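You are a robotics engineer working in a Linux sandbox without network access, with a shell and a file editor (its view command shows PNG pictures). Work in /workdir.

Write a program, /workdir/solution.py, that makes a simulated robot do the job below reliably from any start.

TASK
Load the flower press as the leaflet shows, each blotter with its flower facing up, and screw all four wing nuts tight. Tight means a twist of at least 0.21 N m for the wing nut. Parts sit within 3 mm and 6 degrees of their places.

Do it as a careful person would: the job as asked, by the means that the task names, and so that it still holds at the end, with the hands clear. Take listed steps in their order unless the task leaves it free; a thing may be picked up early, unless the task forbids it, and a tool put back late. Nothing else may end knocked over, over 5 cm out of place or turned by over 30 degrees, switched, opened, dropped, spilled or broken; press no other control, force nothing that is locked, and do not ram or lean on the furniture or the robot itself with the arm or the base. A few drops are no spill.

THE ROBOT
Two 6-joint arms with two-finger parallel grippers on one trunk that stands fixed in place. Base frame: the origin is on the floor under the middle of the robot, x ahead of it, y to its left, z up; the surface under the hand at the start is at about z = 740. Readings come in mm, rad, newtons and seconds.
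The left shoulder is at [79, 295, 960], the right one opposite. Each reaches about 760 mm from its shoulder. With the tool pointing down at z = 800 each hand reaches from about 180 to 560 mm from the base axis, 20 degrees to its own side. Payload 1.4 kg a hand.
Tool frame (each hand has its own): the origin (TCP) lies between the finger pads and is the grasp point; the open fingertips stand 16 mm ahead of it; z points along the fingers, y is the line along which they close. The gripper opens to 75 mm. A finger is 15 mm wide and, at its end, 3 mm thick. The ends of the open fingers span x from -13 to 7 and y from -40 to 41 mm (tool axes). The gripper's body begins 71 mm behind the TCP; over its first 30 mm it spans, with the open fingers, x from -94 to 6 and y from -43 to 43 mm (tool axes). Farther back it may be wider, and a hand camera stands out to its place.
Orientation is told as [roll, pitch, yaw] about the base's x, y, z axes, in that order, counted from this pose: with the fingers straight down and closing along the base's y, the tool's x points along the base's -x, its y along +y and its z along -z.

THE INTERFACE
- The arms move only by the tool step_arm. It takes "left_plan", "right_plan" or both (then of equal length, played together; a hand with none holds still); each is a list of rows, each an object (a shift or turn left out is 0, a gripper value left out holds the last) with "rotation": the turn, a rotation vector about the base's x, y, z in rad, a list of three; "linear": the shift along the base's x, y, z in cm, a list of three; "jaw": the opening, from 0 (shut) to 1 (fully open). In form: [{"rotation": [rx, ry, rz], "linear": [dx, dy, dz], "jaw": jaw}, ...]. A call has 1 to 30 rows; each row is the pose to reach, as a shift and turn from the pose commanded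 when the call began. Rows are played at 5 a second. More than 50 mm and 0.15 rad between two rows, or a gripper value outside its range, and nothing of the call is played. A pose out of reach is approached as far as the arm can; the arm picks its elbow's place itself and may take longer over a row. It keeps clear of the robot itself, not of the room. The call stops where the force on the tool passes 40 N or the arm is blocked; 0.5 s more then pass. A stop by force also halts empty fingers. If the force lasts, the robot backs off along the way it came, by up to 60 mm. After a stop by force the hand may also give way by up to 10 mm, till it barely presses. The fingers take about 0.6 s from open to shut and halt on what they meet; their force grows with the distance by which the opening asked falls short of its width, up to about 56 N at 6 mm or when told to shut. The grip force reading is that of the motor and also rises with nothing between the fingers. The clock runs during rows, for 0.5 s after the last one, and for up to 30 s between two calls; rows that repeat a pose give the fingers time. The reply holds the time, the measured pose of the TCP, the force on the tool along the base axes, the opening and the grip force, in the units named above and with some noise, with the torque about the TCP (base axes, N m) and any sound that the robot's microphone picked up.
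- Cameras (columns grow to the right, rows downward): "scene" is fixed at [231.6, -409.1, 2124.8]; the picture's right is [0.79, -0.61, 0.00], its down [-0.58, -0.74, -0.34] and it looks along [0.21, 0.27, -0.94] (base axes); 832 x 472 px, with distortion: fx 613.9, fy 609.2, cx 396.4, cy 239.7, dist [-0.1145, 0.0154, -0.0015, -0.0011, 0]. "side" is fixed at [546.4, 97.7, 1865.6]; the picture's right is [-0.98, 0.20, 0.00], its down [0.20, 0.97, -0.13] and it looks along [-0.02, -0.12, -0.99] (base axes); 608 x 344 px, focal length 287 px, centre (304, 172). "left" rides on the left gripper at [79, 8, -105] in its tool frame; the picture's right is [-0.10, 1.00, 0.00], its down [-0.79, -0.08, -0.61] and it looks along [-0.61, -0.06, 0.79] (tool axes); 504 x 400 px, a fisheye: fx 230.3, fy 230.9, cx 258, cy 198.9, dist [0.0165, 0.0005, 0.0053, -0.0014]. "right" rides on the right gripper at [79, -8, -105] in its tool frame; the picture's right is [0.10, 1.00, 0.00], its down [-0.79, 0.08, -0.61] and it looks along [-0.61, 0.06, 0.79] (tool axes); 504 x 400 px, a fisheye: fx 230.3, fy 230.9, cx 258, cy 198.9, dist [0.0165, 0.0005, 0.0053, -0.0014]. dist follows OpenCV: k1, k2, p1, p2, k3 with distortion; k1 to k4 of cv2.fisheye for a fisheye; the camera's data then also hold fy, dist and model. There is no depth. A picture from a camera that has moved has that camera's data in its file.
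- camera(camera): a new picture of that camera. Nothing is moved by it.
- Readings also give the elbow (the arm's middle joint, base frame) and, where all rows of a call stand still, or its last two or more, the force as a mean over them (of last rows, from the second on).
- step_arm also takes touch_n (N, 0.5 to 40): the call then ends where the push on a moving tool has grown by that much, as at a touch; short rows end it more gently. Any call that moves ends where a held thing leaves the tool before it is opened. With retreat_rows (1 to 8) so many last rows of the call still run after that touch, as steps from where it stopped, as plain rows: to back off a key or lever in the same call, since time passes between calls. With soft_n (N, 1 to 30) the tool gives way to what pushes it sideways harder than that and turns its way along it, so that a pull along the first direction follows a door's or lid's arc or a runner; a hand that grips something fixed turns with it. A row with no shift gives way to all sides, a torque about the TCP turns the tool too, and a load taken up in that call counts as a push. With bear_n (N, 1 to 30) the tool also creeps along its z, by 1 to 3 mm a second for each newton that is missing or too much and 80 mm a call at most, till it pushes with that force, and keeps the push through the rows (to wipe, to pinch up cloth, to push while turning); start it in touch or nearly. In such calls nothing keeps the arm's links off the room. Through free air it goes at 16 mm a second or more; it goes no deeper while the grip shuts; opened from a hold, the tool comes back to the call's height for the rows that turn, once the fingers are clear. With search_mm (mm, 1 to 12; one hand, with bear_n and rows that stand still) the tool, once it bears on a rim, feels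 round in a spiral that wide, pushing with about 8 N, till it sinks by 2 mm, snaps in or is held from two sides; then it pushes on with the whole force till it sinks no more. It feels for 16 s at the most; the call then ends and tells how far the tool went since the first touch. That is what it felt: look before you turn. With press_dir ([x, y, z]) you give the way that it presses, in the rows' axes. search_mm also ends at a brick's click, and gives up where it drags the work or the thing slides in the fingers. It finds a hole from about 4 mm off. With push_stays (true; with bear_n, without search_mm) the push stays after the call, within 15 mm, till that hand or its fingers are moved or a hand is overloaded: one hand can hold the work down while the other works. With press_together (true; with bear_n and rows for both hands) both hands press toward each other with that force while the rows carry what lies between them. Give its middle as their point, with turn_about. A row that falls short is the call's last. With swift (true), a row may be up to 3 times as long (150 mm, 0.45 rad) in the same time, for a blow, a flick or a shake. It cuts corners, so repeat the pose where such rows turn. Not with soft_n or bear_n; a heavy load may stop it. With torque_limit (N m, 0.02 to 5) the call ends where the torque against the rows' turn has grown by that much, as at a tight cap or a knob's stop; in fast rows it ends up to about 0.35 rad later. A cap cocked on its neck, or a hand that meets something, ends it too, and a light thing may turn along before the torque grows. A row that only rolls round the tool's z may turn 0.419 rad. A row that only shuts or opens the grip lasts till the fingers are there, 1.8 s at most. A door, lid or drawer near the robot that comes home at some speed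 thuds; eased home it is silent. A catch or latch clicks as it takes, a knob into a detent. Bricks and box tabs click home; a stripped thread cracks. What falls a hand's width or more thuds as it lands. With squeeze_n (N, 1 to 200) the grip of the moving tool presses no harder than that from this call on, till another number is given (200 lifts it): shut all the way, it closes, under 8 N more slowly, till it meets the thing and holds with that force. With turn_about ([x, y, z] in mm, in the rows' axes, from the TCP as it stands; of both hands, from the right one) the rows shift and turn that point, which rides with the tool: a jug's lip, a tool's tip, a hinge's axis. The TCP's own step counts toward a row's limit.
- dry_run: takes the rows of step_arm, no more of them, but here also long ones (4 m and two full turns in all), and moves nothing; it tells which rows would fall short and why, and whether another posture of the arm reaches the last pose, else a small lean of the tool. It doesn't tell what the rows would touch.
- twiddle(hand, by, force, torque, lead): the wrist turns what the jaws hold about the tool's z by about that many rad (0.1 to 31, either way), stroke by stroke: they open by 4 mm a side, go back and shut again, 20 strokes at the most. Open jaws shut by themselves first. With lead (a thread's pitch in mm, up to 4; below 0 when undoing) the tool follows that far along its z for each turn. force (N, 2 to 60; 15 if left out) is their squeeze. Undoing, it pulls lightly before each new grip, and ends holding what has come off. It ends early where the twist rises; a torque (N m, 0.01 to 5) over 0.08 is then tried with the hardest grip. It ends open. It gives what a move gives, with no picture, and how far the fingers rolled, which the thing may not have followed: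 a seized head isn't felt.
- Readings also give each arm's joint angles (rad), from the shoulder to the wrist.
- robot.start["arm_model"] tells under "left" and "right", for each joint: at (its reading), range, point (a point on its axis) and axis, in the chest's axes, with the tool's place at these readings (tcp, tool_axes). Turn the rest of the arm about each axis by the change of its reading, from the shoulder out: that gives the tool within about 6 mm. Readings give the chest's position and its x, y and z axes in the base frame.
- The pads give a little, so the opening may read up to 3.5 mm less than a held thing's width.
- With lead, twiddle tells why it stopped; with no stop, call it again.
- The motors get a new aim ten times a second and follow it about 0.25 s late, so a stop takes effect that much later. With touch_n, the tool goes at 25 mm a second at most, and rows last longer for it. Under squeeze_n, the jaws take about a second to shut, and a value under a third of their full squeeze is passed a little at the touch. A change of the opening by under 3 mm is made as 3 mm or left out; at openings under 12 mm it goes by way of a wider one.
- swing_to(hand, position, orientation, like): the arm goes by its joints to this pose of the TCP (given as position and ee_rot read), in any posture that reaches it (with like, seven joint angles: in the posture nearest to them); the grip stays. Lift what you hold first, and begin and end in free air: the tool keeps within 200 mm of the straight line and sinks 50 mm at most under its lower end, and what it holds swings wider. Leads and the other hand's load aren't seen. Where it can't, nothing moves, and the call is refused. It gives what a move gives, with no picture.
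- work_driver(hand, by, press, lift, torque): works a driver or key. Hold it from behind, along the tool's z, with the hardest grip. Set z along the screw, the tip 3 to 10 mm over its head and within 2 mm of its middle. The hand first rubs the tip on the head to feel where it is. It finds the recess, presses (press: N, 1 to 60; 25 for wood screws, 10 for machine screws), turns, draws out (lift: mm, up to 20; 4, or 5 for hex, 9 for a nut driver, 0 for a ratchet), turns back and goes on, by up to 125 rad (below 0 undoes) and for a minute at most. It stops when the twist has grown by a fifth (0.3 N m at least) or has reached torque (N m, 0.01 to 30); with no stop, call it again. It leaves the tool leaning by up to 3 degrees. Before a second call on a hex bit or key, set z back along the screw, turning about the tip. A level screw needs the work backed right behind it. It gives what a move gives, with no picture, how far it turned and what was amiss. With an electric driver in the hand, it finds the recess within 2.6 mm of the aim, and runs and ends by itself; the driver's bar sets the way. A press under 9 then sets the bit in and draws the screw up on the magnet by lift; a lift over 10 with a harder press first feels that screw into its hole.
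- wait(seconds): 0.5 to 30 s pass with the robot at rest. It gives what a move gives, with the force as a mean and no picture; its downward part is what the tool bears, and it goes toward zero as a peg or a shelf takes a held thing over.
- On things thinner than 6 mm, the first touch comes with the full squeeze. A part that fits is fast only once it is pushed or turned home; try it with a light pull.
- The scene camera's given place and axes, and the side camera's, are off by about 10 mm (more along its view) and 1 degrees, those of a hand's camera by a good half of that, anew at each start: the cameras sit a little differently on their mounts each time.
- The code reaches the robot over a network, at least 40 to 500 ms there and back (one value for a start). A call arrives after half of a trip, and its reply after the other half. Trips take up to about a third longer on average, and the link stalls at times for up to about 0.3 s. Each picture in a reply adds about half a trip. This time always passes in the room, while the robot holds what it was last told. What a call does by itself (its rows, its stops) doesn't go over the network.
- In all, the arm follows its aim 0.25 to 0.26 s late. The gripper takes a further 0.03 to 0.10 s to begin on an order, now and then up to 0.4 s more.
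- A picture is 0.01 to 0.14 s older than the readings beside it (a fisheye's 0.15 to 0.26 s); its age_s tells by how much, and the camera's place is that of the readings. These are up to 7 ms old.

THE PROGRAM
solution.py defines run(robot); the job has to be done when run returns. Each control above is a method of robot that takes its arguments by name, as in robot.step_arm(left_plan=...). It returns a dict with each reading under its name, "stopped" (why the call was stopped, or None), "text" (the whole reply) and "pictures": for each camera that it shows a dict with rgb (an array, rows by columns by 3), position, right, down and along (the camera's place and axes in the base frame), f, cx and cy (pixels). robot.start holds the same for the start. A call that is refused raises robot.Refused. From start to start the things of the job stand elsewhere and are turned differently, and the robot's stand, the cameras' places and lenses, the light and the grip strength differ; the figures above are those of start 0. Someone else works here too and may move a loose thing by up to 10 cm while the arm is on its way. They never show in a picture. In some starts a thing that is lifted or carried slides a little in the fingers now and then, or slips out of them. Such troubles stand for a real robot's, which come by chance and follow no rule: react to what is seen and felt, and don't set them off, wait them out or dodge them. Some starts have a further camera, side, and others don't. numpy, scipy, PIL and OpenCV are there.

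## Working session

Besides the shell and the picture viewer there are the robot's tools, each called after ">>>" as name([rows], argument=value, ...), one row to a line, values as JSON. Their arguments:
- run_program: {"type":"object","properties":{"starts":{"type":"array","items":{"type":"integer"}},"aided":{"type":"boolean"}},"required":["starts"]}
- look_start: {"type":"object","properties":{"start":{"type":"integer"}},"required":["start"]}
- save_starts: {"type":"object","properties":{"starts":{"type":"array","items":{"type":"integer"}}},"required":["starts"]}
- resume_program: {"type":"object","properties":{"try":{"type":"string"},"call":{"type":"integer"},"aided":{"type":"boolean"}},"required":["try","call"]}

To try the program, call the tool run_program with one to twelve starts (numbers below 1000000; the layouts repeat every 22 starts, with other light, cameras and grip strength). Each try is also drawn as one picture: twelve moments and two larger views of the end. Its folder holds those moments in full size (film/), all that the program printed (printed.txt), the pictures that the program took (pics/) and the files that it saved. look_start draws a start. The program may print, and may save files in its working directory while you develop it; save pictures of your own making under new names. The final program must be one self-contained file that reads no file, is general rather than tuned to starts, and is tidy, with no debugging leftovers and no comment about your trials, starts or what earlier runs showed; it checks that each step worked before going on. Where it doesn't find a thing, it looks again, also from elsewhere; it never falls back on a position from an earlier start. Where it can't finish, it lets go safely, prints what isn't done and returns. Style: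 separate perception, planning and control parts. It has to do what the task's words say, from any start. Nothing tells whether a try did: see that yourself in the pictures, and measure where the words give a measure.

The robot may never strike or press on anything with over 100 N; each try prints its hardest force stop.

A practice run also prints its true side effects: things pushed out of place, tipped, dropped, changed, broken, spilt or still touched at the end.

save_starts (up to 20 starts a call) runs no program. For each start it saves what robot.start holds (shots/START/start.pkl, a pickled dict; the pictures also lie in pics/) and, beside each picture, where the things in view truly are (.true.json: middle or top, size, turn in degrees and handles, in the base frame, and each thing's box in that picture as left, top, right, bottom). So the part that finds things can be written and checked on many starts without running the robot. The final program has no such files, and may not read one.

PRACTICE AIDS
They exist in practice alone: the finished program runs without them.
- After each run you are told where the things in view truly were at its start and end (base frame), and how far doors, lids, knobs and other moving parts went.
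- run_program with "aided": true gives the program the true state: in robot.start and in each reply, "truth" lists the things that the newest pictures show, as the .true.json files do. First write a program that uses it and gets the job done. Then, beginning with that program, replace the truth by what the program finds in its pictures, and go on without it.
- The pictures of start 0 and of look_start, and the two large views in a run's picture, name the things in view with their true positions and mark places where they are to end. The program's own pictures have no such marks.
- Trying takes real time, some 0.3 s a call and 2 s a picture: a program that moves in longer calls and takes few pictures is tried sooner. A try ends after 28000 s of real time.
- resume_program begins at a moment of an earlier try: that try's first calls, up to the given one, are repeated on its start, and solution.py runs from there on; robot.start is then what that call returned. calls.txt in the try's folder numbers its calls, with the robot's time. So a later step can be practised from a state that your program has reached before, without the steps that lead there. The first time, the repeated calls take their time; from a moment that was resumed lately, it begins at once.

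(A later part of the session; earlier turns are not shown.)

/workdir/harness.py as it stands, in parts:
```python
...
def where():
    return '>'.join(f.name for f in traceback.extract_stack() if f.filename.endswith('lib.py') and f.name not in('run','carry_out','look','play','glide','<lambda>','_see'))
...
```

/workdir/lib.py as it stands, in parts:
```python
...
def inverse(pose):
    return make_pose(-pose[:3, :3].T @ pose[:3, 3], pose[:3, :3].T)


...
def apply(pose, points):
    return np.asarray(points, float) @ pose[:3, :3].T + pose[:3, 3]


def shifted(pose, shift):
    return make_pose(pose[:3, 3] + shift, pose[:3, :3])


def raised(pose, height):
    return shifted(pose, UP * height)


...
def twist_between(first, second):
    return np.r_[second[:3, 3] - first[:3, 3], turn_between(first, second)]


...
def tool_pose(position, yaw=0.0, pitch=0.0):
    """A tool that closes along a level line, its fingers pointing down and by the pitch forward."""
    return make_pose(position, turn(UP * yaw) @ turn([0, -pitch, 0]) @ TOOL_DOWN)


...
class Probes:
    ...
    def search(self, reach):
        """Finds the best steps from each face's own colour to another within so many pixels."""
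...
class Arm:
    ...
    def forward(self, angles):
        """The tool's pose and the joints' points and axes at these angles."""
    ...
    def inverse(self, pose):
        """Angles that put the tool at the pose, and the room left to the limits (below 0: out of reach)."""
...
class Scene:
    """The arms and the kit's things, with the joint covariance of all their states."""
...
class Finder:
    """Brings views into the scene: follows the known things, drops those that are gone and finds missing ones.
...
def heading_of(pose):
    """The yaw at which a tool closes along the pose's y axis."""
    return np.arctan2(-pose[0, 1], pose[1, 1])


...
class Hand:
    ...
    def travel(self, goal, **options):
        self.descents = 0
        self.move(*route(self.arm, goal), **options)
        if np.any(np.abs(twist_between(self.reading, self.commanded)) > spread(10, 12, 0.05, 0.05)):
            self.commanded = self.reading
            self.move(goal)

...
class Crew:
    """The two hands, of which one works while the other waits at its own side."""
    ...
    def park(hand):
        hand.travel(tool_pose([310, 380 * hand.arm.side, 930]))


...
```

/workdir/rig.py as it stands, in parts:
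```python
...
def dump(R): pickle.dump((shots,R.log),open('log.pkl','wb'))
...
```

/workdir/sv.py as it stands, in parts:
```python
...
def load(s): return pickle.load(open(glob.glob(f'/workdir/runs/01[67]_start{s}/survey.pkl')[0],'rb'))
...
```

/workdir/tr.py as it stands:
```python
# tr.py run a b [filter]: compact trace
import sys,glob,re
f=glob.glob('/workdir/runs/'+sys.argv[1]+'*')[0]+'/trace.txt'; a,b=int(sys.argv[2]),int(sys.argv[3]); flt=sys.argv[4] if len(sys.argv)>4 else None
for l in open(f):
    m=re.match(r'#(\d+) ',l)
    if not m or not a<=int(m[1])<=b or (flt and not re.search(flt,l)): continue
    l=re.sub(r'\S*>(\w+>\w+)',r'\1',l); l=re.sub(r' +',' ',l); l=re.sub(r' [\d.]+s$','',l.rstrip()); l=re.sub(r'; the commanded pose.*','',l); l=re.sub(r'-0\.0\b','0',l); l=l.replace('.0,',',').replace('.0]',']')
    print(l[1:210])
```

```bash
cd /workdir && for s in 6 7; do grep -E 'TOUCH|SETBACK|ROOM' runs/029_start$s/trace.txt | cut -d' ' -f2- | paste - - | cut -c1-160; done; grep DRY runs/029_start6/trace.txt | cut -c1-1300
```

```text
ROOM 0 0.80	TOUCH pitch 0.00 true -0.000 tips 740.1 lag -8.9 free lag -1.0 [-2.1, -1.0, 6.9] [0.07, -0.04, -0.03]
ROOM -0.3 0.56	TOUCH pitch -0.30 true -0.297 tips 740.8 lag -10.3 free lag -1.7 [-1.2, -0.3, 4.9] [-0.15, -0.07, 0.03]
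ROOM -0.5 0.27	TOUCH pitch -0.50 true -0.513 tips 740.9 lag -10.0 free lag -1.2 [-0.3, -0.8, 4.0] [-0.03, 0.05, 0.06]
ROOM -0.6 0.12	TOUCH pitch -0.60 true -0.613 tips 743.6 lag -13.1 free lag -1.9 [-2.8, -0.8, 5.8] [0.1, -0.78, -0.06]
ROOM -0.68 -0.00	TOUCH pitch -0.68 true -0.696 tips 753.7 lag -16.7 free lag 4.1 [-3.6, -0.8, 5.9] [0.04, -0.75, -0.04]
ROOM -0.74 -0.11	TOUCH pitch -0.74 true -0.715 tips 755.8 lag -9.7 free lag 13.2 [-3.3, -1.1, 7.8] [0.04, -0.86, -0.07]
ROOM -0.8 -0.22	TOUCH pitch -0.80 true -0.727 tips 756.6 lag -7.8 free lag 25.2 [-1.0, -1.1, 17.0] [0.09, -1.8, -0.06]
ROOM -0.86 -0.37	TOUCH pitch -0.86 true -0.672 tips 750.7 lag -26.1 free lag -25.2 [-2.0, -0.5, 1.2] [-0.03, 0.01, 0.0]
ROOM 0.3 0.53	TOUCH pitch 0.30 true 0.303 tips 740.1 lag -8.0 free lag -0.3 [-0.6, 1.5, 9.6] [-0.15, -0.07, -0.07]
ROOM 0.6 0.26	TOUCH pitch 0.60 true 0.610 tips 740.3 lag -9.2 free lag -1.2 [-8.3, -3.4, 18.2] [0.22, 0.02, 0.03]
ROOM 0.72 0.16	TOUCH pitch 0.72 true 0.726 tips 740.6 lag -7.7 free lag 0.9 [-9.3, 1.2, 17.9] [-0.23, 0.1, -0.2]
ROOM 0.8 0.09	TOUCH pitch 0.80 true 0.818 tips 740.7 lag -8.3 free lag 0.3 [-10.9, -3.9, 19.1] [0.47, 0.04, 0.26]
ROOM 0.86 0.05	TOUCH pitch 0.86 true 0.888 tips 740.9 lag -8.2 free lag 0.4 [-12.4, -1.3, 18.7] [0.01, 0.03, -0.07]
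ROOM 0.92 0.00	TOUCH pitch 0.92 true 0.951 tips 740.6 lag -7.6 free lag 1.0 [-9.7, -0.3, 15.3] [0.17, 0.04, 0.07]
ROOM 0.98 -0.04	TOUCH pitch 0.98 true 1.007 tips 740.5 lag -8.3 free lag -0.1 [-7.5, -1.5, 11.5] [-0.15, -0.01, -0.09]
ROOM 0 0.85	TOUCH pitch 0.00 true 0.002 tips 740.2 lag -10.2 free lag -1.7 [-0.1, -0.2, 6.9] [0.08, -0.08, -0.01]
ROOM -0.3 0.47	TOUCH pitch -0.30 true -0.306 tips 740.7 lag -11.1 free lag -2.3 [-0.3, -0.1, 5.2] [-0.08, -0.06, 0.0]
ROOM -0.5 0.17	TOUCH pitch -0.50 true -0.509 tips 741.0 lag -11.6 free lag -2.6 [-2.7, -1.0, 4.6] [-0.04, -0.52, -0.03]
ROOM -0.6 0.01	TOUCH pitch -0.60 true -0.633 tips 755.1 lag -20.9 free lag 2.9 [-2.3, -0.4, 8.5] [-0.18, -0.92, -0.04]
ROOM -0.68 -0.12	TOUCH pitch -0.68 true -0.662 tips 758.1 lag -9.7 free lag 17.4 [-2.6, -0.2, 10.6] [-0.28, -1.03, -0.04]
ROOM -0.74 -0.23	TOUCH pitch -0.74 true -0.666 tips 758.1 lag -8.5 free lag 28.9 [-1.9, -1.1, 20.9] [-0.51, -2.33, 0.18]
ROOM -0.8 -0.37	TOUCH pitch -0.80 true -0.652 tips 756.0 lag -5.8 free lag 31.2 [1.2, 1.1, 19.9] [-0.51, -2.27, 0.24]
ROOM -0.86 -0.56	TOUCH pitch -0.86 true -0.683 tips 751.2 lag -0.2 free lag 33.1 [0.0, -0.7, 18.5] [0.16, -2.25, 0.0]
ROOM 0.3 0.58	TOUCH pitch 0.30 true 0.292 tips 740.3 lag -6.2 free lag 2.6 [-2.0, -0.6, 10.8] [0.01, -0.17, -0.05]
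ROOM 0.6 0.30	TOUCH pitch 0.60 true 0.605 tips 740.6 lag -7.0 free lag 1.7 [-8.8, -2.4, 19.0] [0.02, -0.25, -0.11]
ROOM 0.72 0.20	TOUCH pitch 0.72 true 0.742 tips 740.8 lag -5.8 free lag 2.4 [-12.9, -1.5, 23.1] [0.15, -0.3, -0.1]
ROOM 0.8 0.14	TOUCH pitch 0.80 true 0.827 tips 741.1 lag -6.1 free lag 2.3 [-11.8, -0.7, 21.1] [-0.13, -0.17, -0.22]
ROOM 0.86 0.09	TOUCH pitch 0.86 true 0.888 tips 740.9 lag -5.8 free lag 2.5 [-10.6, 0.4, 17.2] [-0.39, -0.11, -0.33]
ROOM 0.92 0.05	TOUCH pitch 0.92 true 0.949 tips 741.1 lag -5.3 free lag 2.9 [-8.4, 0.4, 12.7] [-0.21, -0.1, -0.25]
ROOM 0.98 0.01	TOUCH pitch 0.98 true 1.011 tips 740.6 lag -5.1 free lag 3.2 [-3.8, -0.1, 7.6] [-0.09, -0.05, -0.08]
#171 DRY 200 830 0.66 {'stopped': None, 'text': "right hand would fall short: row 1, 2, 3, 4, 5, 6, 7, 8, 9, 10, 17, 18, 19, 20, 21, 22, 23, 24, 25, 26, 27, 28, 29, 30 (row 1: the arm can't take that pose from this posture; short by 58.0 mm and 0.105 rad; no clear posture reaches the last pose from here)", 'right hand would fall short': "row 1, 2, 3, 4, 5, 6, 7, 8, 9, 10, 17, 18, 19, 20, 21, 22, 23, 24, 25, 26, 27, 28, 29, 30 (row 1: the arm can't take that pose from this posture; short by 58.0 mm and 0.105 rad; no clear posture reaches the last pose from here)"}
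#172 DRY 100 830 0.66 {'stopped': None, 'text': "right hand would fall short: row 17, 18, 19, 20, 21, 22, 23, 24, 25, 26, 27, 28, 29, 30 (row 17: the arm would meet the robot's body; short by 10.0 mm and 0.0 rad; no clear posture reaches the last pose from here)", 'right hand would fall short': "row 17, 18, 19, 20, 21, 22, 23, 24, 25, 26, 27, 28, 29, 30 (row 17: the arm would meet the robot's body; short by 10.0 mm and 0.0 rad; no clear posture reaches the last pose from here)"}
#173 DRY 0 830 0.66 {'stopped': None, 'text': "right hand would fall short: row 17, 18, 19, 20, 21, 22, 23, 24, 25, 26, 27, 28, 29, 30 (row 17: the arm would meet the robot's body; short by 11.0 mm and 0.0 rad; no clear posture reaches the last pose from here)", 'right hand would fall short': "row 17, 18, 19, 20, 21, 22, 23, 24, 25, 26, 27, 28, 29, 30 (row 17: the arm would meet the robot's body; short by 11.0 mm and 0.0 rad; no clear posture reaches the last pose from here)"}
#174 DRY 0 760 0 {'stopped': None, 'text': "right hand would fall short: row 30 (row 30: the arm would meet the robot's body; short by 12.0 mm and 0.0 rad; no clear posture reaches the last pose from here; it does with the tool turned by [-0.367, 0.367, 0.0] rad about the base axes)", 'right hand would fall short': "row 30 (row 30: the arm would meet the robot's body; short by 12.0 mm and 0.0 rad; no clear posture reaches the last pose from here; it does with the tool turned by [-0.367, 0.367, 0.0] rad about the base axes)"}
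#175 DRY -200 760 0.8 {'stopped': None, 'text': "right hand would fall short: row 15, 16, 17, 18, 19, 20, 21, 22, 23, 24, 25, 26, 27, 28, 29, 30 (row 15: the arm would meet the robot's body; short by 11.0 mm and 0.0 rad; no clear posture reaches the last pose from here)", 'right hand would fall short': "row 15, 16, 17, 18, 19, 20, 21, 22, 23, 24, 25, 26, 27, 28, 29, 30 (row 15: the arm would meet the robot's body; short by 11.0 mm and 0.0 rad; no clear posture reaches the last pose from here)"}
#176 DRY -200 760 -0.72 {'stopped': None, 'text': 'right hand would fall short: row 1, 2, 3, 4, 5, 6, 7, 8, 9, 10 (row 1: joint 4 at its end (1 is at the shoulder); short by 61.0 mm and 0.244 rad; another posture of the arm reaches the last pose)', 'right hand would fall short': 'row 1, 2, 3, 4, 5, 6, 7, 8, 9, 10 (row 1: joint 4 at its end (1 is at the shoulder); short by 61.0 mm and 0.244 rad; another posture of the arm reaches the last pose)'}
```

```bash
cd /workdir && python tr.py 028_start61 118 142 'mv|PICK|look|STEP' | cut -c1-150; echo ...; python tr.py 028_start61 176 188 'mv|PICK|look' | cut -c1-150
```

```text
118 look r _load>pick | inn0.4/0.2 A76b
119 mv r 8 [390,-179.9,775.2] w58.7 F [1,0,1] T-0.02 settle>descend
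120 mv r 7 [389.4,-179.8,760.5] w58.7 F [-0,-0,1] T0.00 settle>descend
121 look r _load>pick | inn0.4/0.0 A79
122 mv r 2 [389.7,-180.1,760.4] w45.4 F [-0,-0,1] T-0.01 pick>set_opening
123 mv r 11 [386.9,-179.9,789.4] w45.4 F [-0,-1,-1] T0.02 _load>pick
124 look r _load>pick | pin0.62 | held [-10.2,0,21.6] inn0.3/0.0 A74Pb
125 mv r 24 [306.6,199.2,849.9] w45.4 F [1,1,0] T-0.02 travel>move
126 look r thread>gaps | tra0.45 bas0.52 pin0.64 fel0.44 was0.27 nut0.07 was0.23 nut0.42 | held [-10.4,0,21.7] rel [-1.2,42.9,97.1] lean1 true [-0.2,4
127 mv r 6 [306.2,199.3,828.3] w45.4 F [1,2,-0] T0.01 thread>descend
128 look r thread>gaps | tra0.45 bas0.56 pin0.66 fel0.40 was0.21 nut0.36 was0.15 nut0.45 | held [-10.6,0.1,21.8] rel [-1,42.7,75.6] lean1 true [-0.2,4
129 mv r 10 [307.1,201.2,828.4] w45.4 F [-1,1,0] T0.00 thread>descend
130 look r thread>gaps | tra0.46 bas0.56 pin0.64 fel0.37 was0.08 nut0.33 was0.17 nut0.47 | held [-10.7,0.1,21.8] rel [0.1,44.7,76.1] lean0 true [0.8,4
131 mv r 8 [307.1,201.2,828.4] w45.4 F [1,1,0] T0.00 thread>descend
132 look r thread>gaps | tra0.46 bas0.56 pin0.65 fel0.39 was0.08 nut0.31 was0.14 nut0.48 | held [-10.7,0.1,21.8] rel [0.2,44.7,76.1] lean0 true [0.8,4
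133 mv r 22 [307.4,204,831.1] w45.4 F [-1,-3,1] T-0.01 thread>stir
134 look r thread>gaps | tra0.45 bas0.58 pin0.64 fel0.44 was0.25 nut0.32 was0.18 nut0.46 | held [-10.8,0.1,21.8] rel [0.8,47.6,79] lean1 true [0.8,48,
135 mv r 11 [305,203.4,838.6] w45.4 F [1,2,-0] T-0.01 thread>descend
136 look r thread>gaps | tra0.45 bas0.58 pin0.68 fel0.50 was0.29 nut0.32 was0.13 nut0.44 | held [-10.8,0.1,21.8] rel [-2,47,86.2] lean0 true [-2.2,47,
137 mv r 6 [305.8,202.7,831.2] w45.4 F [-1,-1,0] T-0.01 thread>descend
138 look r thread>gaps | tra0.45 bas0.58 pin0.64 fel0.44 boa0.50 was0.21 nut0.30 was0.16 nut0.48 | held [-10.8,0.1,21.8] rel [-1.8,46.8,78.7] lean0 tr
139 mv r 10 [307.5,201.5,832.7] w45.4 F [-0,-2,-1] T0.03 thread>descend
140 look r thread>gaps | tra0.47 bas0.57 pin0.65 fel0.42 was0.24 nut0.40 was0.17 nut0.47 | held [-10.9,0.1,21.8] rel [-0.9,46,80.5] lean0 true [-1.2,4
141 mv r 4 [307.8,199.8,829.6] w45.4 F [-1,-0,-1] T-0.01 thread>descend
142 look r thread>gaps | tra0.47 bas0.58 pin0.64 fel0.41 was0.26 nut0.36 was0.21 nut0.46 | held [-10.9,0.1,21.9] rel [-0.8,44.1,77.3] lean0 true [-1.2
...
176 look r thread>gaps | tra0.48 bas0.59 pin0.65 fel0.47 was0.27 nut0.40 was0.16 nut0.47 | held [-11,0.2,21.9] rel [-1.3,47,84.5] lean0 true [-1.2,47,
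177 mv r 4 [306.4,203.6,838.7] w45.4 F [1,3,0] T-0.01 thread>descend
178 look r thread>gaps | tra0.47 bas0.58 pin0.64 fel0.50 was0.23 nut0.38 was0.12 nut0.43 | held [-11,0.2,21.9] rel [-1,47.6,86.1] lean0 true [-1.2,47,
179 mv r 4 [307.5,205.1,843] w45.4 F [-1,-1,-0] T-0.02 thread>descend
180 look r thread>gaps | tra0.46 bas0.59 pin0.66 was0.35 nut0.36 was0.19 nut0.46 | held [-11,0.2,21.9] rel [-0.3,49.5,90.7] lean0 true [-0.1,49,89] ti
181 mv r 5 [307.1,204.3,867.6] w45.4 F [-0,-2,-0] T0.02 _set_down>shift
182 mv r 30 [306.8,204.8,869.1] w45.4 F [0,-2,1] T0.03 travel>move
183 mv r 18 [216.8,111.1,827.9] w45.4 F [0,2,1] T0.06 travel>move
184 mv r 17 [217.3,105.7,827.6] w45.4 F [-0,-3,0] T-0.06 travel>move
185 look r _set_down>put_down | tra0.00 tra0.00 bas0.00 pin0.00 fel0.00 yel0.00 boa0.00 nut0.00 was0.00 was0.00 nut0.00 | held [-11,0.2,21.9] inn0.0/0
186 mv r 9 [216.7,106.1,827.8] w45.4 F [1,1,-1] T-0.01 put_down>descend
187 mv r 8 [216.7,106.1,827.8] w45.4 F [1,2,0] T0.00 put_down>descend
188 mv r 2 [216.9,105.8,829] w59.4 F [0,1,-0] T-0.02 put_down>set_opening
```

```bash
cd /workdir && sed -n 125,131p runs/028_start61/calls.txt | cut -c1-250; cat > solution.py <<'E'
import sys,os
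os.environ['OMP_NUM_THREADS']='1'
sys.path.insert(0,'/workdir')
from lib import *
def run(robot):
    print(robot.start['text'])
    r=robot.step_arm(right_plan=[{'linear':[0,0,-.3*k]} for k in range(1,5)]); print(r['text']); print(list(r))
    for d in ([0,0,-1],[0,0,1],[1,0,0],[-1,0,0],[0,-1,0],[0,1,0]):
        print(d,robot.dry_run(right_plan=[{'linear':[k*.3*x for x in d]} for k in range(1,21)])['text'])
E
```

```text
125 207.2 s step_arm
126 207.3 s camera
127 209.5 s step_arm
128 209.6 s camera
129 212.6 s step_arm
130 212.6 s camera
131 213.9 s step_arm
```

>>> resume_program(try="028_start61", call=129)

```text
start 61: the program ran to its end; ended at 214 s after 7 calls; force stops 0; side effects: fp pink is still touched; picture: runs/030_start61/film.png
truly, at the start (base frame, mm): press base middle [449.0, 139.0, 774.0], turned -93.0 degrees; felt pad middle [438.0, 593.0, 756.0], turned -90.0 degrees; pink flower blotter middle [408.0, -179.0, 755.0], turned -90.0 degrees; felt pad middle [438.0, 527.0, 756.0], turned -90.0 degrees; yellow flower blotter middle [408.0, -113.0, 755.0], turned -90.0 degrees; press board middle [438.0, 329.0, 759.0], turned -90.0 degrees; felt pad middle [438.0, 461.0, 756.0], turned -90.0 degrees; blue flower blotter middle [408.0, -311.0, 755.0], turned -90.0 degrees; felt pad middle [438.0, 395.0, 756.0], turned -90.0 degrees; purple flower blotter middle [408.0, -245.0, 755.0], turned -90.0 degrees; press board middle [408.0, -47.0, 759.0], turned -90.0 degrees; brass washer middle [418.0, 274.0, 754.0], turned -90.0 degrees; brass washer middle [458.0, 274.0, 754.0], turned -90.0 degrees; brass washer middle [387.0, 8.0, 754.0], turned -90.0 degrees; brass washer middle [427.0, 8.0, 754.0], turned -90.0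 degrees; wing nut middle [378.0, 274.0, 753.0], turned -90.0 degrees
truly, at the end (base frame, mm): press base middle [326.0, 159.0, 774.0], turned -89.0 degrees; felt pad middle [438.0, 594.0, 756.0], turned -90.0 degrees; pink flower blotter middle [326.0, 204.0, 814.0], turned -89.0 degrees; felt pad middle [438.0, 528.0, 756.0], turned -90.0 degrees; yellow flower blotter middle [408.0, -113.0, 755.0], turned -90.0 degrees; press board middle [438.0, 330.0, 759.0], turned -90.0 degrees; felt pad middle [328.0, 115.0, 765.0], turned -89.0 degrees; blue flower blotter middle [408.0, -311.0, 755.0], turned -90.0 degrees; felt pad middle [325.0, 203.0, 765.0], turned -89.0 degrees; purple flower blotter middle [408.0, -245.0, 755.0], turned -90.0 degrees; press board middle [408.0, -47.0, 759.0], turned -90.0 degrees; brass washer middle [418.0, 275.0, 754.0], turned -90.0 degrees; brass washer middle [458.0, 275.0, 754.0], turned -90.0 degrees; brass washer middle [387.0, 8.0, 754.0], turned -90.0 degrees; brass washer middle [427.0, 8.0, 754.0], turned -90.0 degrees; wing nut middle [378.0, 275.0, 753.0], turned -90.0 degrees
, 0.175, 0.0, 1.869, 1.148, 1.564, -0.258]
left_elbow: [123.8, 315.8, 1220.1]
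right_position: [307.1, 201.1, 828.4]
right_ee_rot: [-0.022, -0.665, 0.047]
right_force: [0.2, 0.7, -0.2]
right_torque: [0.04, 0.19, 0.01]
right_width: 45.4
right_grasp_force: 9.1
right_joint angles: [1.227, 1.154, 0.0, 0.695, 1.028, 2.187, 1.103]
right_elbow: [148.1, -54.0, 1067.0]
right hand out of reach, approached as far as the arm can: row 2 (row 2: the arm would meet the robot's body; short by 6.0 mm and 0.0 rad)
right joints allow a turn about the tool's z of: [0.873, -0.349]
chest position: [-0.2, -0.1, 960.1]
chest axes: [[1.0, 0.0, 0.0], [0.0, 1.0, 0.0], [0.0, 0.0, 1.0]]
head pan, tilt: [0.126, 1.052]
['stopped', 'text', 'clock', 'left_position', 'left_ee_rot', 'left_force', 'left_torque', 'left_width', 'left_grasp_force', 'left_joint angles', 'left_elbow', 'right_position', 'right_ee_rot', 'right_force', 'right_torque', 'right_width', 'right_grasp_force', 'right_joint angles', 'right_elbow', 'right hand out of reach, approached as far as the arm can', "right joints allow a turn about the tool's z of", 'chest position', 'chest axes', 'head pan, tilt', 'pictures']
[0, 0, -1] right hand would fall short: row 2, 3, 4, 5, 6, 7, 8, 9, 10, 11, 12, 13, 14, 15, 16, 17, 18, 19, 20 (row 2: the arm would meet the robot's body; short by 5.0 mm and 0.0 rad; no clear posture reaches the last pose from here; it does with the tool turned by [0.0, -0.262, 0.0] rad about the base axes)
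[0, 0, 1] every row is in reach
[1, 0, 0] right hand would fall short: row 17, 18, 19, 20 (row 17: the arm can't take that pose from this posture; short by 5.0 mm and 0.0 rad; no clear posture reaches the last pose from here; it does with the tool turned by [0.209, 0.017, 0.157] rad about the base axes)
[-1, 0, 0] right hand would fall short: row 2, 3, 4, 5, 6, 7, 8, 9, 10, 11, 12, 13, 14, 15, 16, 17, 18, 19, 20 (row 2: the arm would meet the robot's body; short by 6.0 mm and 0.0 rad; no clear posture reaches the last pose from here; it does with the tool turned by [0.0, 0.262, 0.0] rad about the base axes)
[0, -1, 0] right hand would fall short: row 6, 7 (row 6: the arm would meet the robot's body; short by 5.0 mm and 0.0 rad; another posture of the arm reaches the last pose)
[0, 1, 0] right hand would fall short: row 6, 7, 8, 9, 10, 11, 12, 13, 14, 15, 16, 17, 18, 19, 20 (row 6: the arm can't take that pose from this posture; short by 5.0 mm and 0.0 rad; no clear posture reaches the last pose from here)
```

```bash
cd /workdir && cat > solution.py <<'E'
import sys,os,re,pickle
os.environ['OMP_NUM_THREADS']='1'
sys.path.insert(0,'/workdir')
from lib import *
def run(robot):
    sc=Scene(robot.start); fd=Finder(sc); crew=Crew(robot,fd)
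    for h in crew.hands: crew.park(h)
    out=[]
    for hand in crew.hands:
      arm=hand.arm; s=-arm.side
      hand.travel(tool_pose([380,200*arm.side,900]))
      for pitch,rel in ((0.0,0.0),(0.6,0.0),(0.6,1.0),(-0.6,0.3),(0.0,1.5),(0.9,1.0)):
        if hand.name=='left' and (pitch,rel)!=(0.6,1.0): continue
        for r in range(200,541,40):
          for z in range(880,1121,40):
            poses=[]
            for b in np.linspace(0.15,1.6,30):
                t=tool_pose(np.zeros(3),s*b*(1-rel),pitch); W=np.r_[arm.points[0,:2]+r*np.array([np.cos(b),s*np.sin(b)]),z]
                poses.append(shifted(t,W-apply(t,arm.wrist_in_tool)))
            ik=[arm.inverse(p) for p in poses]
            ok=[i for i in range(30) if ik[i][1]>0.02]
            if len(ok)<5: continue
            poses=[poses[i] for i in ok]
            tw=[twist_between(hand.commanded,p) for p in poses]
            try: rep=robot.dry_run(**{hand.name+'_plan':[{"linear":(t[:3]/10).tolist(),"rotation":t[3:].tolist()} for t in tw]})
            except robot.Refused as e: print(e); continue
            out.append((hand.name,pitch,rel,r,z,poses,[ik[i][0] for i in ok],rep['text']))
      crew.park(hand)
    pickle.dump((robot.start,out),open('map.pkl','wb'))
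E
```

```text
(no output)
```

>>> run_program(starts=[6])

```text
start 6: the program ran to its end; ended at 46 s after 403 calls; force stops 0; side effects: none; picture: runs/031_start6/film.png
truly, at the start (base frame, mm): press base middle [551.0, -10.0, 774.0], turned -95.0 degrees; felt pad middle [545.0, 445.0, 756.0], turned -88.0 degrees; pink flower blotter middle [538.0, -331.0, 755.0], turned -90.0 degrees; felt pad middle [547.0, 379.0, 756.0], turned -88.0 degrees; yellow flower blotter middle [538.0, -265.0, 755.0], turned -90.0 degrees; press board middle [553.0, 181.0, 759.0], turned -88.0 degrees; felt pad middle [549.0, 313.0, 756.0], turned -88.0 degrees; blue flower blotter middle [538.0, -463.0, 755.0], turned -90.0 degrees; felt pad middle [551.0, 247.0, 756.0], turned -88.0 degrees; purple flower blotter middle [538.0, -397.0, 755.0], turned -90.0 degrees; press board middle [538.0, -199.0, 759.0], turned -90.0 degrees; brass washer middle [534.0, 125.0, 754.0], turned -88.0 degrees; brass washer middle [574.0, 126.0, 754.0], turned -88.0 degrees; brass washer middle [518.0, -144.0, 754.0], turned -90.0 degrees; brass washer middle [558.0, -144.0, 754.0], turned -90.0 degrees; wing nut middle [494.0, 124.0, 753.0], turned -88.0 degrees
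truly, at the end (base frame, mm): press base middle [551.0, -10.0, 774.0], turned -95.0 degrees; felt pad middle [545.0, 445.0, 756.0], turned -88.0 degrees; pink flower blotter middle [538.0, -331.0, 755.0], turned -90.0 degrees; felt pad middle [547.0, 379.0, 756.0], turned -88.0 degrees; yellow flower blotter middle [538.0, -265.0, 755.0], turned -90.0 degrees; press board middle [553.0, 181.0, 759.0], turned -88.0 degrees; felt pad middle [549.0, 313.0, 756.0], turned -88.0 degrees; blue flower blotter middle [538.0, -463.0, 755.0], turned -90.0 degrees; felt pad middle [551.0, 247.0, 756.0], turned -88.0 degrees; purple flower blotter middle [538.0, -397.0, 755.0], turned -90.0 degrees; press board middle [538.0, -199.0, 759.0], turned -90.0 degrees; brass washer middle [534.0, 125.0, 754.0], turned -88.0 degrees; brass washer middle [574.0, 126.0, 754.0], turned -88.0 degrees; brass washer middle [518.0, -144.0, 754.0], turned -90.0 degrees; brass washer middle [558.0, -144.0, 754.0], turned -90.0 degrees; wing nut middle [494.0, 124.0, 753.0], turned -88.0 degrees
```

```bash
cd /workdir && cat > n2.py <<'E'
import re
from dev import *
start,out=pickle.load(open('runs/031_start6/map.pkl','rb')); sc=Scene(start)
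D=[]; tab={}
for name,pitch,rel,r,z,poses,angs,text in out:
    m=re.search(r'short: row ([\d, ]+) \(row \d+: ([^;]+)',text)
    bad=[int(x)-1 for x in m[1].split(',')] if m else []
    why=m[2] if m else ''
    k=bad[0] if bad else None
    arm=sc.arms[name]
    s='  ok   ' if k is None else ('%.2f'%abs(angs[k][0])+('B' if 'body' in why else 'o' if 'other' in why else '?')+('*' if k==0 else ' ')+('+' if bad!=list(range(k,len(poses))) else ' '))
    tab.setdefault((name,pitch,rel),{})[r,z]=s
    for i in range(len(poses) if k is None else k+1): D.append((name,angs[i],poses[i],i==k and ('body' in why),i==k))
for key,t in tab.items():
    print(key); print('r\\z  '+' '.join('%7d'%z for z in range(880,1121,40)))
    for r in range(200,541,40): print(r,' ',' '.join(t.get((r,z),'   -   ') for z in range(880,1121,40)))
pickle.dump(D,open('D.pkl','wb'))
E
OMP_NUM_THREADS=1 python n2.py
```

```text
('left', 0.6, 1.0)
r\z      880     920     960    1000    1040    1080    1120
200   0.65B   0.15B*  0.15B*  1.25B     ok      ok      ok   
240   0.85B   0.60B   0.60B   1.30B     ok      ok      ok   
280   1.00B   0.80B   0.80B   1.35B   1.55B   1.55B   1.55B  
320   1.05B   0.95B   0.95B   1.40B   1.55B   1.55B   1.55B  
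360   1.15B   1.00B   1.00B   1.40B     ok      ok      ok   
400   1.20B   1.10B   1.10B   1.45B     ok      ok      ok   
440   1.20B   1.15B   1.15B   1.45B     ok      ok      ok   
480   1.25B   1.15B   1.15B   1.45o   1.50o   1.60B     ok   
520   1.30B   1.20B   1.20B   1.35B     ok      ok      ok   
('right', 0.0, 0.0)
r\z      880     920     960    1000    1040    1080    1120
200   0.15B*  0.15B*  0.50B   0.15B*  0.15B*    ok      ok   
240   0.15B*  0.25B   0.75B   0.80B   0.85B     ok      ok   
280   0.70B   0.90B   0.90B   0.95B   0.95B     ok      ok   
320   0.95B   1.00B   1.00B   1.05B   1.05B     ok      ok   
360   1.10B   1.05B   1.05B   1.10B   1.15B     ok      ok   
400   1.20B   1.15B   1.15B   1.15B   1.20B     ok      ok   
440   1.25B   1.15B   1.20B   1.20B   1.25B     ok      ok   
480   1.30B   1.20B   1.20B   1.25B   1.25B   1.60B      -   
520   1.30B   1.25B   1.25B      -       -       -       -   
('right', 0.6, 0.0)
r\z      880     920     960    1000    1040    1080    1120
200   0.80B   0.15B*  0.15B*  0.95B     ok      ok      ok   
240   1.00B   0.80B   0.80B   1.05B     ok      ok      ok   
280   1.10B   1.00B   1.00B   1.10B     ok      ok      ok   
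320   1.15B   1.10B   1.10B   1.15B     ok      ok      ok   
360   1.20B   1.15B   1.15B   1.20B     ok      ok      ok   
400   1.25B   1.20B   1.20B   1.25B     ok      ok      ok   
440   1.25B   1.25B   1.25B   1.25B   1.45B     ok      ok   
480   1.30B   1.25B   1.25B   1.30B   1.40o   1.40o   1.40o  
520   1.30B   1.30B   1.30B   1.30B   1.40o   1.40o   1.40o  
('right', 0.6, 1.0)
r\z      880     920     960    1000    1040    1080    1120
200   0.65B   0.15B*  0.15B*  1.25B     ok      ok      ok   
240   0.85B   0.60B   0.60B   1.30B     ok      ok      ok   
280   1.00B   0.80B   0.80B   1.35B   1.55B   1.55B   1.55B  
320   1.05B   0.95B   0.95B   1.40B   1.55B   1.55B   1.55B  
360   1.15B   1.00B   1.00B   1.40B     ok      ok      ok   
400   1.20B   1.10B   1.10B   1.45B     ok      ok      ok   
440   1.20B   1.15B   1.15B   1.45B     ok      ok      ok   
480   1.25B   1.15B   1.15B   1.45o   1.50o   1.50o     ok   
520   1.30B   1.20B   1.20B   1.35B     ok      ok      ok   
('right', -0.6, 0.3)
r\z      880     920     960    1000    1040    1080    1120
200   0.15B*  0.15B*  0.15B*  0.15B*  0.15B*     -       -   
240   0.30B   0.15B*  0.15B*  1.10B     ok       -       -   
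280   0.60B   0.45B   0.45B     ok      ok       -       -   
320   0.80B   0.70B   0.70B   1.60B   1.55B      -       -   
360   0.90B   0.85B   0.85B   1.50B      -       -       -   
400   1.00B   0.95B   0.95B      -       -       -       -   
440   1.05B   1.00B      -       -       -       -       -   
480      -       -       -       -       -       -       -   
520      -       -       -       -       -       -       -   
('right', 0.0, 1.5)
r\z      880     920     960    1000    1040    1080    1120
200   0.15B*  0.15B*+ 0.60B   0.15B*+ 0.65B     ok      ok   
240   0.15B*  0.20B   0.80B   0.80B   0.85B     ok      ok   
280   0.50B   0.95B   0.95B   0.95B   0.95B     ok      ok   
320   0.75B   1.00B   1.00B   1.05B   1.05B     ok      ok   
360   0.85B   1.10B   1.10B   1.10B   1.10B     ok      ok   
400   0.95B   1.15B   1.15B   1.15B   1.15B     ok      ok   
440   1.05B   1.20B   1.20B   1.20B   1.20B     ok      ok   
480   1.10B   1.20B   1.20B   1.25B   1.25B     ok       -   
520   1.15B   1.25B   1.25B      -       -       -       -   
('right', 0.9, 1.0)
r\z      880     920     960    1000    1040    1080    1120
200   0.95B   0.70B   0.70B   0.70B     ok      ok      ok   
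240   1.05B   0.85B   0.85B   0.90B     ok      ok      ok   
280   1.15B   1.00B   1.00B   1.00B     ok      ok      ok   
320   1.20B   1.10B   1.10B   1.10B     ok      ok      ok   
360   1.25B   1.15B   1.15B   1.15B     ok      ok      ok   
400   1.30B   1.20B   1.20B   1.20B     ok      ok      ok   
440   1.30B   1.25B   1.25B   1.25B     ok      ok      ok   
480   1.35B   1.25B   1.25B   1.25B   1.50o   1.50o     ok   
520   1.35B   1.30B   1.30B   1.30B     ok      ok      ok   
```

```bash
cd /workdir && cat > n3.py <<'E'
from dev import *
from scipy.optimize import differential_evolution, minimize
start,_=pickle.load(open('runs/031_start6/map.pkl','rb')); sc=Scene(start)
D=[d for d in pickle.load(open('D.pkl','rb')) if d[0]=='right' and (d[3] or not d[4])]; arm=sc.arms['right']
names=['elbow','mid','j4','j5','wrist','body','cam','tcp']
P=[]
for _,a,p,bad,_ in D:
    t,pts,ax=arm.forward(a); P.append([pts[2],(pts[2]+pts[3])/2,pts[3],pts[4],apply(t,arm.wrist_in_tool),apply(t,[-44,0,-100]),apply(t,[79,0,-105]),t[:3,3]])
P=np.array(P); bad=np.array([d[3] for d in D]); J1=np.array([d[1][0] for d in D]); print(len(D),bad.sum(),arm.wrist_in_tool)
def dist(X,Y,Z0,Z1,X2):
    q=np.stack([P[...,0]-X,np.abs(P[...,1])-Y,np.maximum(P[...,2]-Z1,Z0-P[...,2])],-1)
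    d=np.linalg.norm(np.maximum(q,0),axis=-1)+np.minimum(q.max(-1),0)
    q=np.stack([P[...,0]-X2,np.abs(P[...,1])-Y,P[...,2]-Z1],-1)
    return np.minimum(d,np.linalg.norm(np.maximum(q,0),axis=-1)+np.minimum(q.max(-1),0))
use=J1<1.38
def loss(v):
    m=(dist(*v[:5])-v[5:]).min(1)
    return (np.logaddexp(0,np.where(bad,m,-m)/3)*np.where(bad,3,1))[use].sum()
r=differential_evolution(loss,[(80,220),(150,400),(800,950),(930,1050),(50,200)]+[(0,120)]*8,seed=1,maxiter=250,popsize=12,tol=1e-4)
v=r.x; print(r.fun,v[:5].round(),dict(zip(names,v[5:].round().tolist())))
M=dist(*v[:5])-v[5:]; m=M.min(1)
print('bad with margin>0',np.sort(m[bad&use])[-15:].round()); print('ok with margin<0',(m[~bad&use]<0).sum(),np.sort(m[~bad&use])[:15].round())
print('binding',np.bincount(M[bad&use].argmin(1),minlength=8))
E
OMP_NUM_THREADS=1 timeout 550 python n3.py
```

```text
7108 227 [ -43.94   -0.01 -166.28]
2499.759852052661 [195. 355. 933. 934.  50.] {'elbow': 71.0, 'mid': 82.0, 'j4': 0.0, 'j5': 39.0, 'wrist': 56.0, 'body': 20.0, 'cam': 4.0, 'tcp': 0.0}
bad with margin>0 [35. 39. 40. 40. 40. 40. 40. 40. 42. 45. 46. 53. 59. 59. 64.]
ok with margin<0 219 [-29. -29. -29. -29. -28. -28. -28. -25. -25. -25. -25. -25. -25. -24. -24.]
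binding [  0  13   0  10 125  32  31   1]
```

```bash
cd /workdir && cat > n3.py <<'E'
from dev import *
start,_=pickle.load(open('runs/031_start6/map.pkl','rb')); sc=Scene(start)
D=[d for d in pickle.load(open('D.pkl','rb')) if d[0]=='right' and d[3] and d[2][2,3]>735]; arm=sc.arms['right']
rows=[]
for _,a,p,bad,_ in D:
    t,pts,ax=arm.forward(a); W=apply(t,arm.wrist_in_tool); cam=apply(t,[79,0,-105]); body=apply(t,[-44,0,-100])
    if W[0]>232: rows.append((round(np.arcsin(-t[2,0]) if 0 else float(np.arccos(-t[2,2])*np.sign(-t[2,0])),1),round(heading_of(t),1),a[0],a[4]-1.57,W[0],W[1],W[2],pts[4][0],pts[3][0],body[0],cam[0],np.linalg.norm((cam-arm.points[0])[:2]),t[0,3],t[2,3]))
print('pitch yaw J1 J5 | Wx Wy Wz | j5x j4x bodyx camx camr tcpx tcpz')
for r in sorted(rows): print('%4.1f %4.1f %.2f %5.2f | %4d %4d %4d | %4d %4d %4d %4d %4d %4d %4d'%r)
E
OMP_NUM_THREADS=1 timeout 550 python n3.py
```

```text
pitch yaw J1 J5 | Wx Wy Wz | j5x j4x bodyx camx camr tcpx tcpz
-0.6  0.1 0.15 -0.02 |  257 -270  879 |  290  299  220  122   64  128  767
-0.6  0.1 0.15 -0.02 |  257 -270 1039 |  290  299  220  122   64  128  927
-0.6  0.1 0.15 -0.02 |  257 -270  919 |  290  299  220  122   64  128  807
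-0.6  0.1 0.15 -0.02 |  257 -270  959 |  290  299  220  122   64  128  847
-0.6  0.1 0.15 -0.02 |  257 -270  999 |  290  299  220  122   64  128  887
-0.6  0.1 0.15 -0.02 |  297 -264  959 |  329  338  260  161  104  167  847
-0.6  0.1 0.15 -0.02 |  297 -264  919 |  329  338  260  161  104  167  807
-0.6  0.2 0.30 -0.05 |  289 -229  879 |  320  329  252  156  105  161  767
-0.6  0.3 0.45 -0.08 |  312 -178  959 |  341  349  276  182  146  188  847
-0.6  0.3 0.45 -0.08 |  312 -178  919 |  341  349  276  182  146  188  807
-0.6  0.4 0.60 -0.10 |  291 -142  879 |  318  325  256  166  148  172  767
-0.6  0.5 0.70 -0.12 |  304  -93  919 |  329  336  271  184  189  189  807
-0.6  0.5 0.70 -0.12 |  304  -93  959 |  329  336  271  184  189  189  847
-0.6  0.6 0.80 -0.13 |  282  -70  879 |  305  311  251  167  190  172  767
-0.6  0.6 0.85 -0.14 |  297  -29  959 |  319  324  266  184  230  189  847
-0.6  0.6 0.85 -0.14 |  297  -29  919 |  319  324  266  184  230  189  807
-0.6  0.6 0.90 -0.15 |  283  -18  879 |  304  309  253  173  231  178  767
-0.6  0.7 0.95 -0.16 |  292   25  959 |  311  316  263  185  272  190  847
-0.6  0.7 0.95 -0.16 |  292   25  919 |  311  316  263  185  272  190  807
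-0.6  0.7 1.00 -0.17 |  276   36  879 |  294  298  247  172  272  176  767
-0.6  0.7 1.00 -0.17 |  297   70  919 |  315  319  269  193  312  198  807
-0.6  0.7 1.05 -0.18 |  278   81  879 |  295  299  251  178  313  182  767
-0.0 -0.6 1.20  0.00 |  233  147  919 |  248  233  234  132  521  197  753
-0.0 -0.6 1.20  0.00 |  233  147  959 |  248  233  234  132  521  197  793
-0.0 -0.5 1.00  0.00 |  232  -30  960 |  254  232  232  125  334  194  793
-0.0 -0.5 1.00  0.00 |  232  -30  919 |  254  232  232  125  334  194  753
-0.0 -0.1 0.15  0.00 |  257 -270 1000 |  296  257  257  135   84  213  833
-0.0 -0.1 0.15  0.00 |  257 -270  919 |  296  257  257  135   84  213  753
-0.0 -0.1 0.20  0.00 |  295 -252  919 |  333  295  295  172  127  251  753
-0.0  0.2 0.15  0.00 |  257 -270 1040 |  296  257  257  136   77  214  873
-0.0  0.2 0.15  0.00 |  257 -270  999 |  296  257  257  136   77  214  833
 0.0  0.2 0.15  0.00 |  257 -270  919 |  296  257  257  136   77  214  753
 0.0  0.2 0.25  0.00 |  292 -240  919 |  330  292  292  173  117  249  753
-0.0  0.5 0.50  0.00 |  235 -204  960 |  270  235  235  127   77  196  793
 0.0  0.8 0.75  0.00 |  235 -136  960 |  264  235  235  145  117  203  793
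-0.0  0.9 0.90  0.00 |  234  -80  960 |  258  234  234  157  157  206  793
 0.0  0.9 0.90  0.00 |  234  -80  920 |  258  234  234  157  157  206  753
-0.0  1.0 1.00  0.00 |  232  -30  960 |  254  232  232  166  197  209  793
-0.0  1.0 1.00  0.00 |  232  -30  919 |  254  232  232  166  197  209  753
-0.0  1.0 1.05  0.00 |  239   12  960 |  258  239  239  177  237  217  793
-0.0  1.0 1.05  0.00 |  239   12  919 |  258  239  239  177  237  217  753
-0.0  1.2 1.15  0.00 |  239  101  920 |  255  239  239  189  317  221  753
 0.0  1.2 1.20  0.00 |  233  147  960 |  248  233  233  189  357  218  793
-0.0  1.2 1.20  0.00 |  233  147  919 |  248  233  233  189  357  218  753
 0.6 -0.0 0.15  0.09 |  257 -270  960 |  290  216  295  190  134  315  797
 0.6 -0.0 0.15  0.09 |  257 -270  920 |  290  216  295  190  134  315  757
 0.6 -0.0 0.60  0.33 |  258 -164  920 |  286  228  295  191  188  315  757
 0.6 -0.0 0.60  0.33 |  258 -164  960 |  286  228  295  191  188  315  797
 0.6 -0.0 0.80  0.42 |  255  -99  920 |  279  232  292  188  238  312  757
 0.6 -0.0 0.80  0.42 |  255  -99  960 |  279  232  292  188  238  312  797
 0.6 -0.0 0.95  0.48 |  246  -39  960 |  267  230  283  179  286  303  797
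 0.6 -0.0 0.95  0.48 |  246  -39  920 |  267  230  283  179  286  303  757
 0.6 -0.0 1.00  0.50 |  254    2  960 |  274  240  292  187  328  312  797
 0.6 -0.0 1.00  0.50 |  254    2  920 |  274  240  292  187  328  312  757
 0.6 -0.0 1.10  0.53 |  241   56  920 |  258  231  278  174  374  299  757
 0.6 -0.0 1.10  0.53 |  241   56  960 |  258  231  278  174  374  299  797
 0.6 -0.0 1.15  0.54 |  239  101  920 |  255  231  277  172  417  297  757
 0.6 -0.0 1.15  0.54 |  239  101  960 |  255  231  277  172  417  297  797
 0.6 -0.0 1.15  0.54 |  256  138  960 |  271  247  293  189  456  313  797
 0.6 -0.0 1.15  0.54 |  256  138  920 |  271  247  293  189  456  313  757
 0.6 -0.0 1.20  0.56 |  248  184  920 |  262  241  285  181  499  306  757
 0.6 -0.0 1.20  0.56 |  248  184  960 |  262  241  285  181  499  306  797
 0.6  0.2 0.15  0.00 |  257 -270  960 |  290  216  294  191  133  314  797
 0.6  0.2 0.15  0.00 |  257 -270  920 |  290  216  294  191  133  314  757
```

```bash
cd /workdir && cat > solution.py <<'E'
import sys,os,re,pickle
os.environ['OMP_NUM_THREADS']='1'
sys.path.insert(0,'/workdir')
from lib import *
def run(robot):
    sc=Scene(robot.start); fd=Finder(sc); crew=Crew(robot,fd)
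    for h in crew.hands: crew.park(h)
    out=[]; rng=np.random.default_rng(int(robot.start['left_position'][0]*10))
    hand=crew.hands[1]; arm=hand.arm
    hand.travel(tool_pose([380,-200,880]))
    while len(out)<700:
        y,z,pitch,yaw=rng.uniform(-450,260),rng.choice([rng.uniform(745,800),rng.uniform(745,900)]),rng.choice([0,rng.uniform(-.75,.92),rng.uniform(0,.7)]),rng.choice([rng.uniform(-.4,.4),rng.uniform(-2,3)])
        poses=[tool_pose([x,y,z],yaw,pitch) for x in np.arange(420,150,-8.)]
        ik=[arm.inverse(p) for p in poses]; ok=[i for i in range(len(ik)) if ik[i][1]>0.02]
        if len(ok)<8 or np.ptp(ok)!=len(ok)-1: continue
        ok=ok[:1]+ok[1:][-26:]
        a0=arm.angles; a1=ik[ok[0]][0]; lead=[raised(arm.forward(a0+(a1-a0)*s)[0],0) for s in (.25,.5,.75)]
        poses=[poses[i] for i in ok]
        tw=[twist_between(hand.commanded,p) for p in lead+poses]
        try: rep=robot.dry_run(right_plan=[{"linear":(t[:3]/10).tolist(),"rotation":t[3:].tolist()} for t in tw])
        except robot.Refused as e: print(e); continue
        out.append((poses,[ik[i][0] for i in ok],rep['text']))
    crew.park(hand)
    pickle.dump((robot.start,out),open('map.pkl','wb'))
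E
```

```text
(no output)
```

>>> run_program(starts=[6,8])

```text
start 6: the program ran to its end; ended at 59 s after 704 calls; force stops 0; side effects: none; picture: runs/032_start6/film.png
truly, at the start (base frame, mm): press base middle [551.0, -10.0, 774.0], turned -95.0 degrees; felt pad middle [545.0, 445.0, 756.0], turned -88.0 degrees; pink flower blotter middle [538.0, -331.0, 755.0], turned -90.0 degrees; felt pad middle [547.0, 379.0, 756.0], turned -88.0 degrees; yellow flower blotter middle [538.0, -265.0, 755.0], turned -90.0 degrees; press board middle [553.0, 181.0, 759.0], turned -88.0 degrees; felt pad middle [549.0, 313.0, 756.0], turned -88.0 degrees; blue flower blotter middle [538.0, -463.0, 755.0], turned -90.0 degrees; felt pad middle [551.0, 247.0, 756.0], turned -88.0 degrees; purple flower blotter middle [538.0, -397.0, 755.0], turned -90.0 degrees; press board middle [538.0, -199.0, 759.0], turned -90.0 degrees; brass washer middle [534.0, 125.0, 754.0], turned -88.0 degrees; brass washer middle [574.0, 126.0, 754.0], turned -88.0 degrees; brass washer middle [518.0, -144.0, 754.0], turned -90.0 degrees; brass washer middle [558.0, -144.0, 754.0], turned -90.0 degrees; wing nut middle [494.0, 124.0, 753.0], turned -88.0 degrees
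truly, at the end (base frame, mm): press base middle [551.0, -10.0, 774.0], turned -95.0 degrees; felt pad middle [545.0, 445.0, 756.0], turned -88.0 degrees; pink flower blotter middle [538.0, -331.0, 755.0], turned -90.0 degrees; felt pad middle [547.0, 379.0, 756.0], turned -88.0 degrees; yellow flower blotter middle [538.0, -265.0, 755.0], turned -90.0 degrees; press board middle [553.0, 181.0, 759.0], turned -88.0 degrees; felt pad middle [549.0, 313.0, 756.0], turned -88.0 degrees; blue flower blotter middle [538.0, -463.0, 755.0], turned -90.0 degrees; felt pad middle [551.0, 247.0, 756.0], turned -88.0 degrees; purple flower blotter middle [538.0, -397.0, 755.0], turned -90.0 degrees; press board middle [538.0, -199.0, 759.0], turned -90.0 degrees; brass washer middle [534.0, 125.0, 754.0], turned -88.0 degrees; brass washer middle [574.0, 126.0, 754.0], turned -88.0 degrees; brass washer middle [518.0, -144.0, 754.0], turned -90.0 degrees; brass washer middle [558.0, -144.0, 754.0], turned -90.0 degrees; wing nut middle [494.0, 124.0, 753.0], turned -88.0 degrees

start 8: the program ran to its end; ended at 75 s after 704 calls; force stops 0; side effects: none; picture: runs/032_start8/film.png
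truly, at the start (base frame, mm): press base middle [528.0, 2.0, 774.0], turned -90.0 degrees; felt pad middle [538.0, 443.0, 756.0], turned -90.0 degrees; pink flower blotter middle [547.0, -332.0, 755.0], turned -98.0 degrees; felt pad middle [538.0, 377.0, 756.0], turned -90.0 degrees; yellow flower blotter middle [556.0, -267.0, 755.0], turned -98.0 degrees; press board middle [538.0, 179.0, 759.0], turned -90.0 degrees; felt pad middle [538.0, 311.0, 756.0], turned -90.0 degrees; blue flower blotter middle [529.0, -463.0, 755.0], turned -98.0 degrees; felt pad middle [538.0, 245.0, 756.0], turned -90.0 degrees; purple flower blotter middle [538.0, -397.0, 755.0], turned -98.0 degrees; press board middle [564.0, -201.0, 759.0], turned -98.0 degrees; brass washer middle [518.0, 124.0, 754.0], turned -90.0 degrees; brass washer middle [558.0, 124.0, 754.0], turned -90.0 degrees; brass washer middle [552.0, -144.0, 754.0], turned -98.0 degrees; brass washer middle [592.0, -149.0, 754.0], turned -98.0 degrees; wing nut middle [478.0, 124.0, 753.0], turned -90.0 degrees
truly, at the end (base frame, mm): press base middle [528.0, 2.0, 774.0], turned -90.0 degrees; felt pad middle [538.0, 443.0, 756.0], turned -90.0 degrees; pink flower blotter middle [547.0, -332.0, 755.0], turned -98.0 degrees; felt pad middle [538.0, 377.0, 756.0], turned -90.0 degrees; yellow flower blotter middle [556.0, -267.0, 755.0], turned -98.0 degrees; press board middle [538.0, 179.0, 759.0], turned -90.0 degrees; felt pad middle [538.0, 311.0, 756.0], turned -90.0 degrees; blue flower blotter middle [529.0, -463.0, 755.0], turned -98.0 degrees; felt pad middle [538.0, 245.0, 756.0], turned -90.0 degrees; purple flower blotter middle [538.0, -397.0, 755.0], turned -98.0 degrees; press board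 middle [564.0, -201.0, 759.0], turned -98.0 degrees; brass washer middle [518.0, 124.0, 754.0], turned -90.0 degrees; brass washer middle [558.0, 124.0, 754.0], turned -90.0 degrees; brass washer middle [552.0, -144.0, 754.0], turned -98.0 degrees; brass washer middle [592.0, -149.0, 754.0], turned -98.0 degrees; wing nut middle [478.0, 124.0, 753.0], turned -90.0 degrees
```

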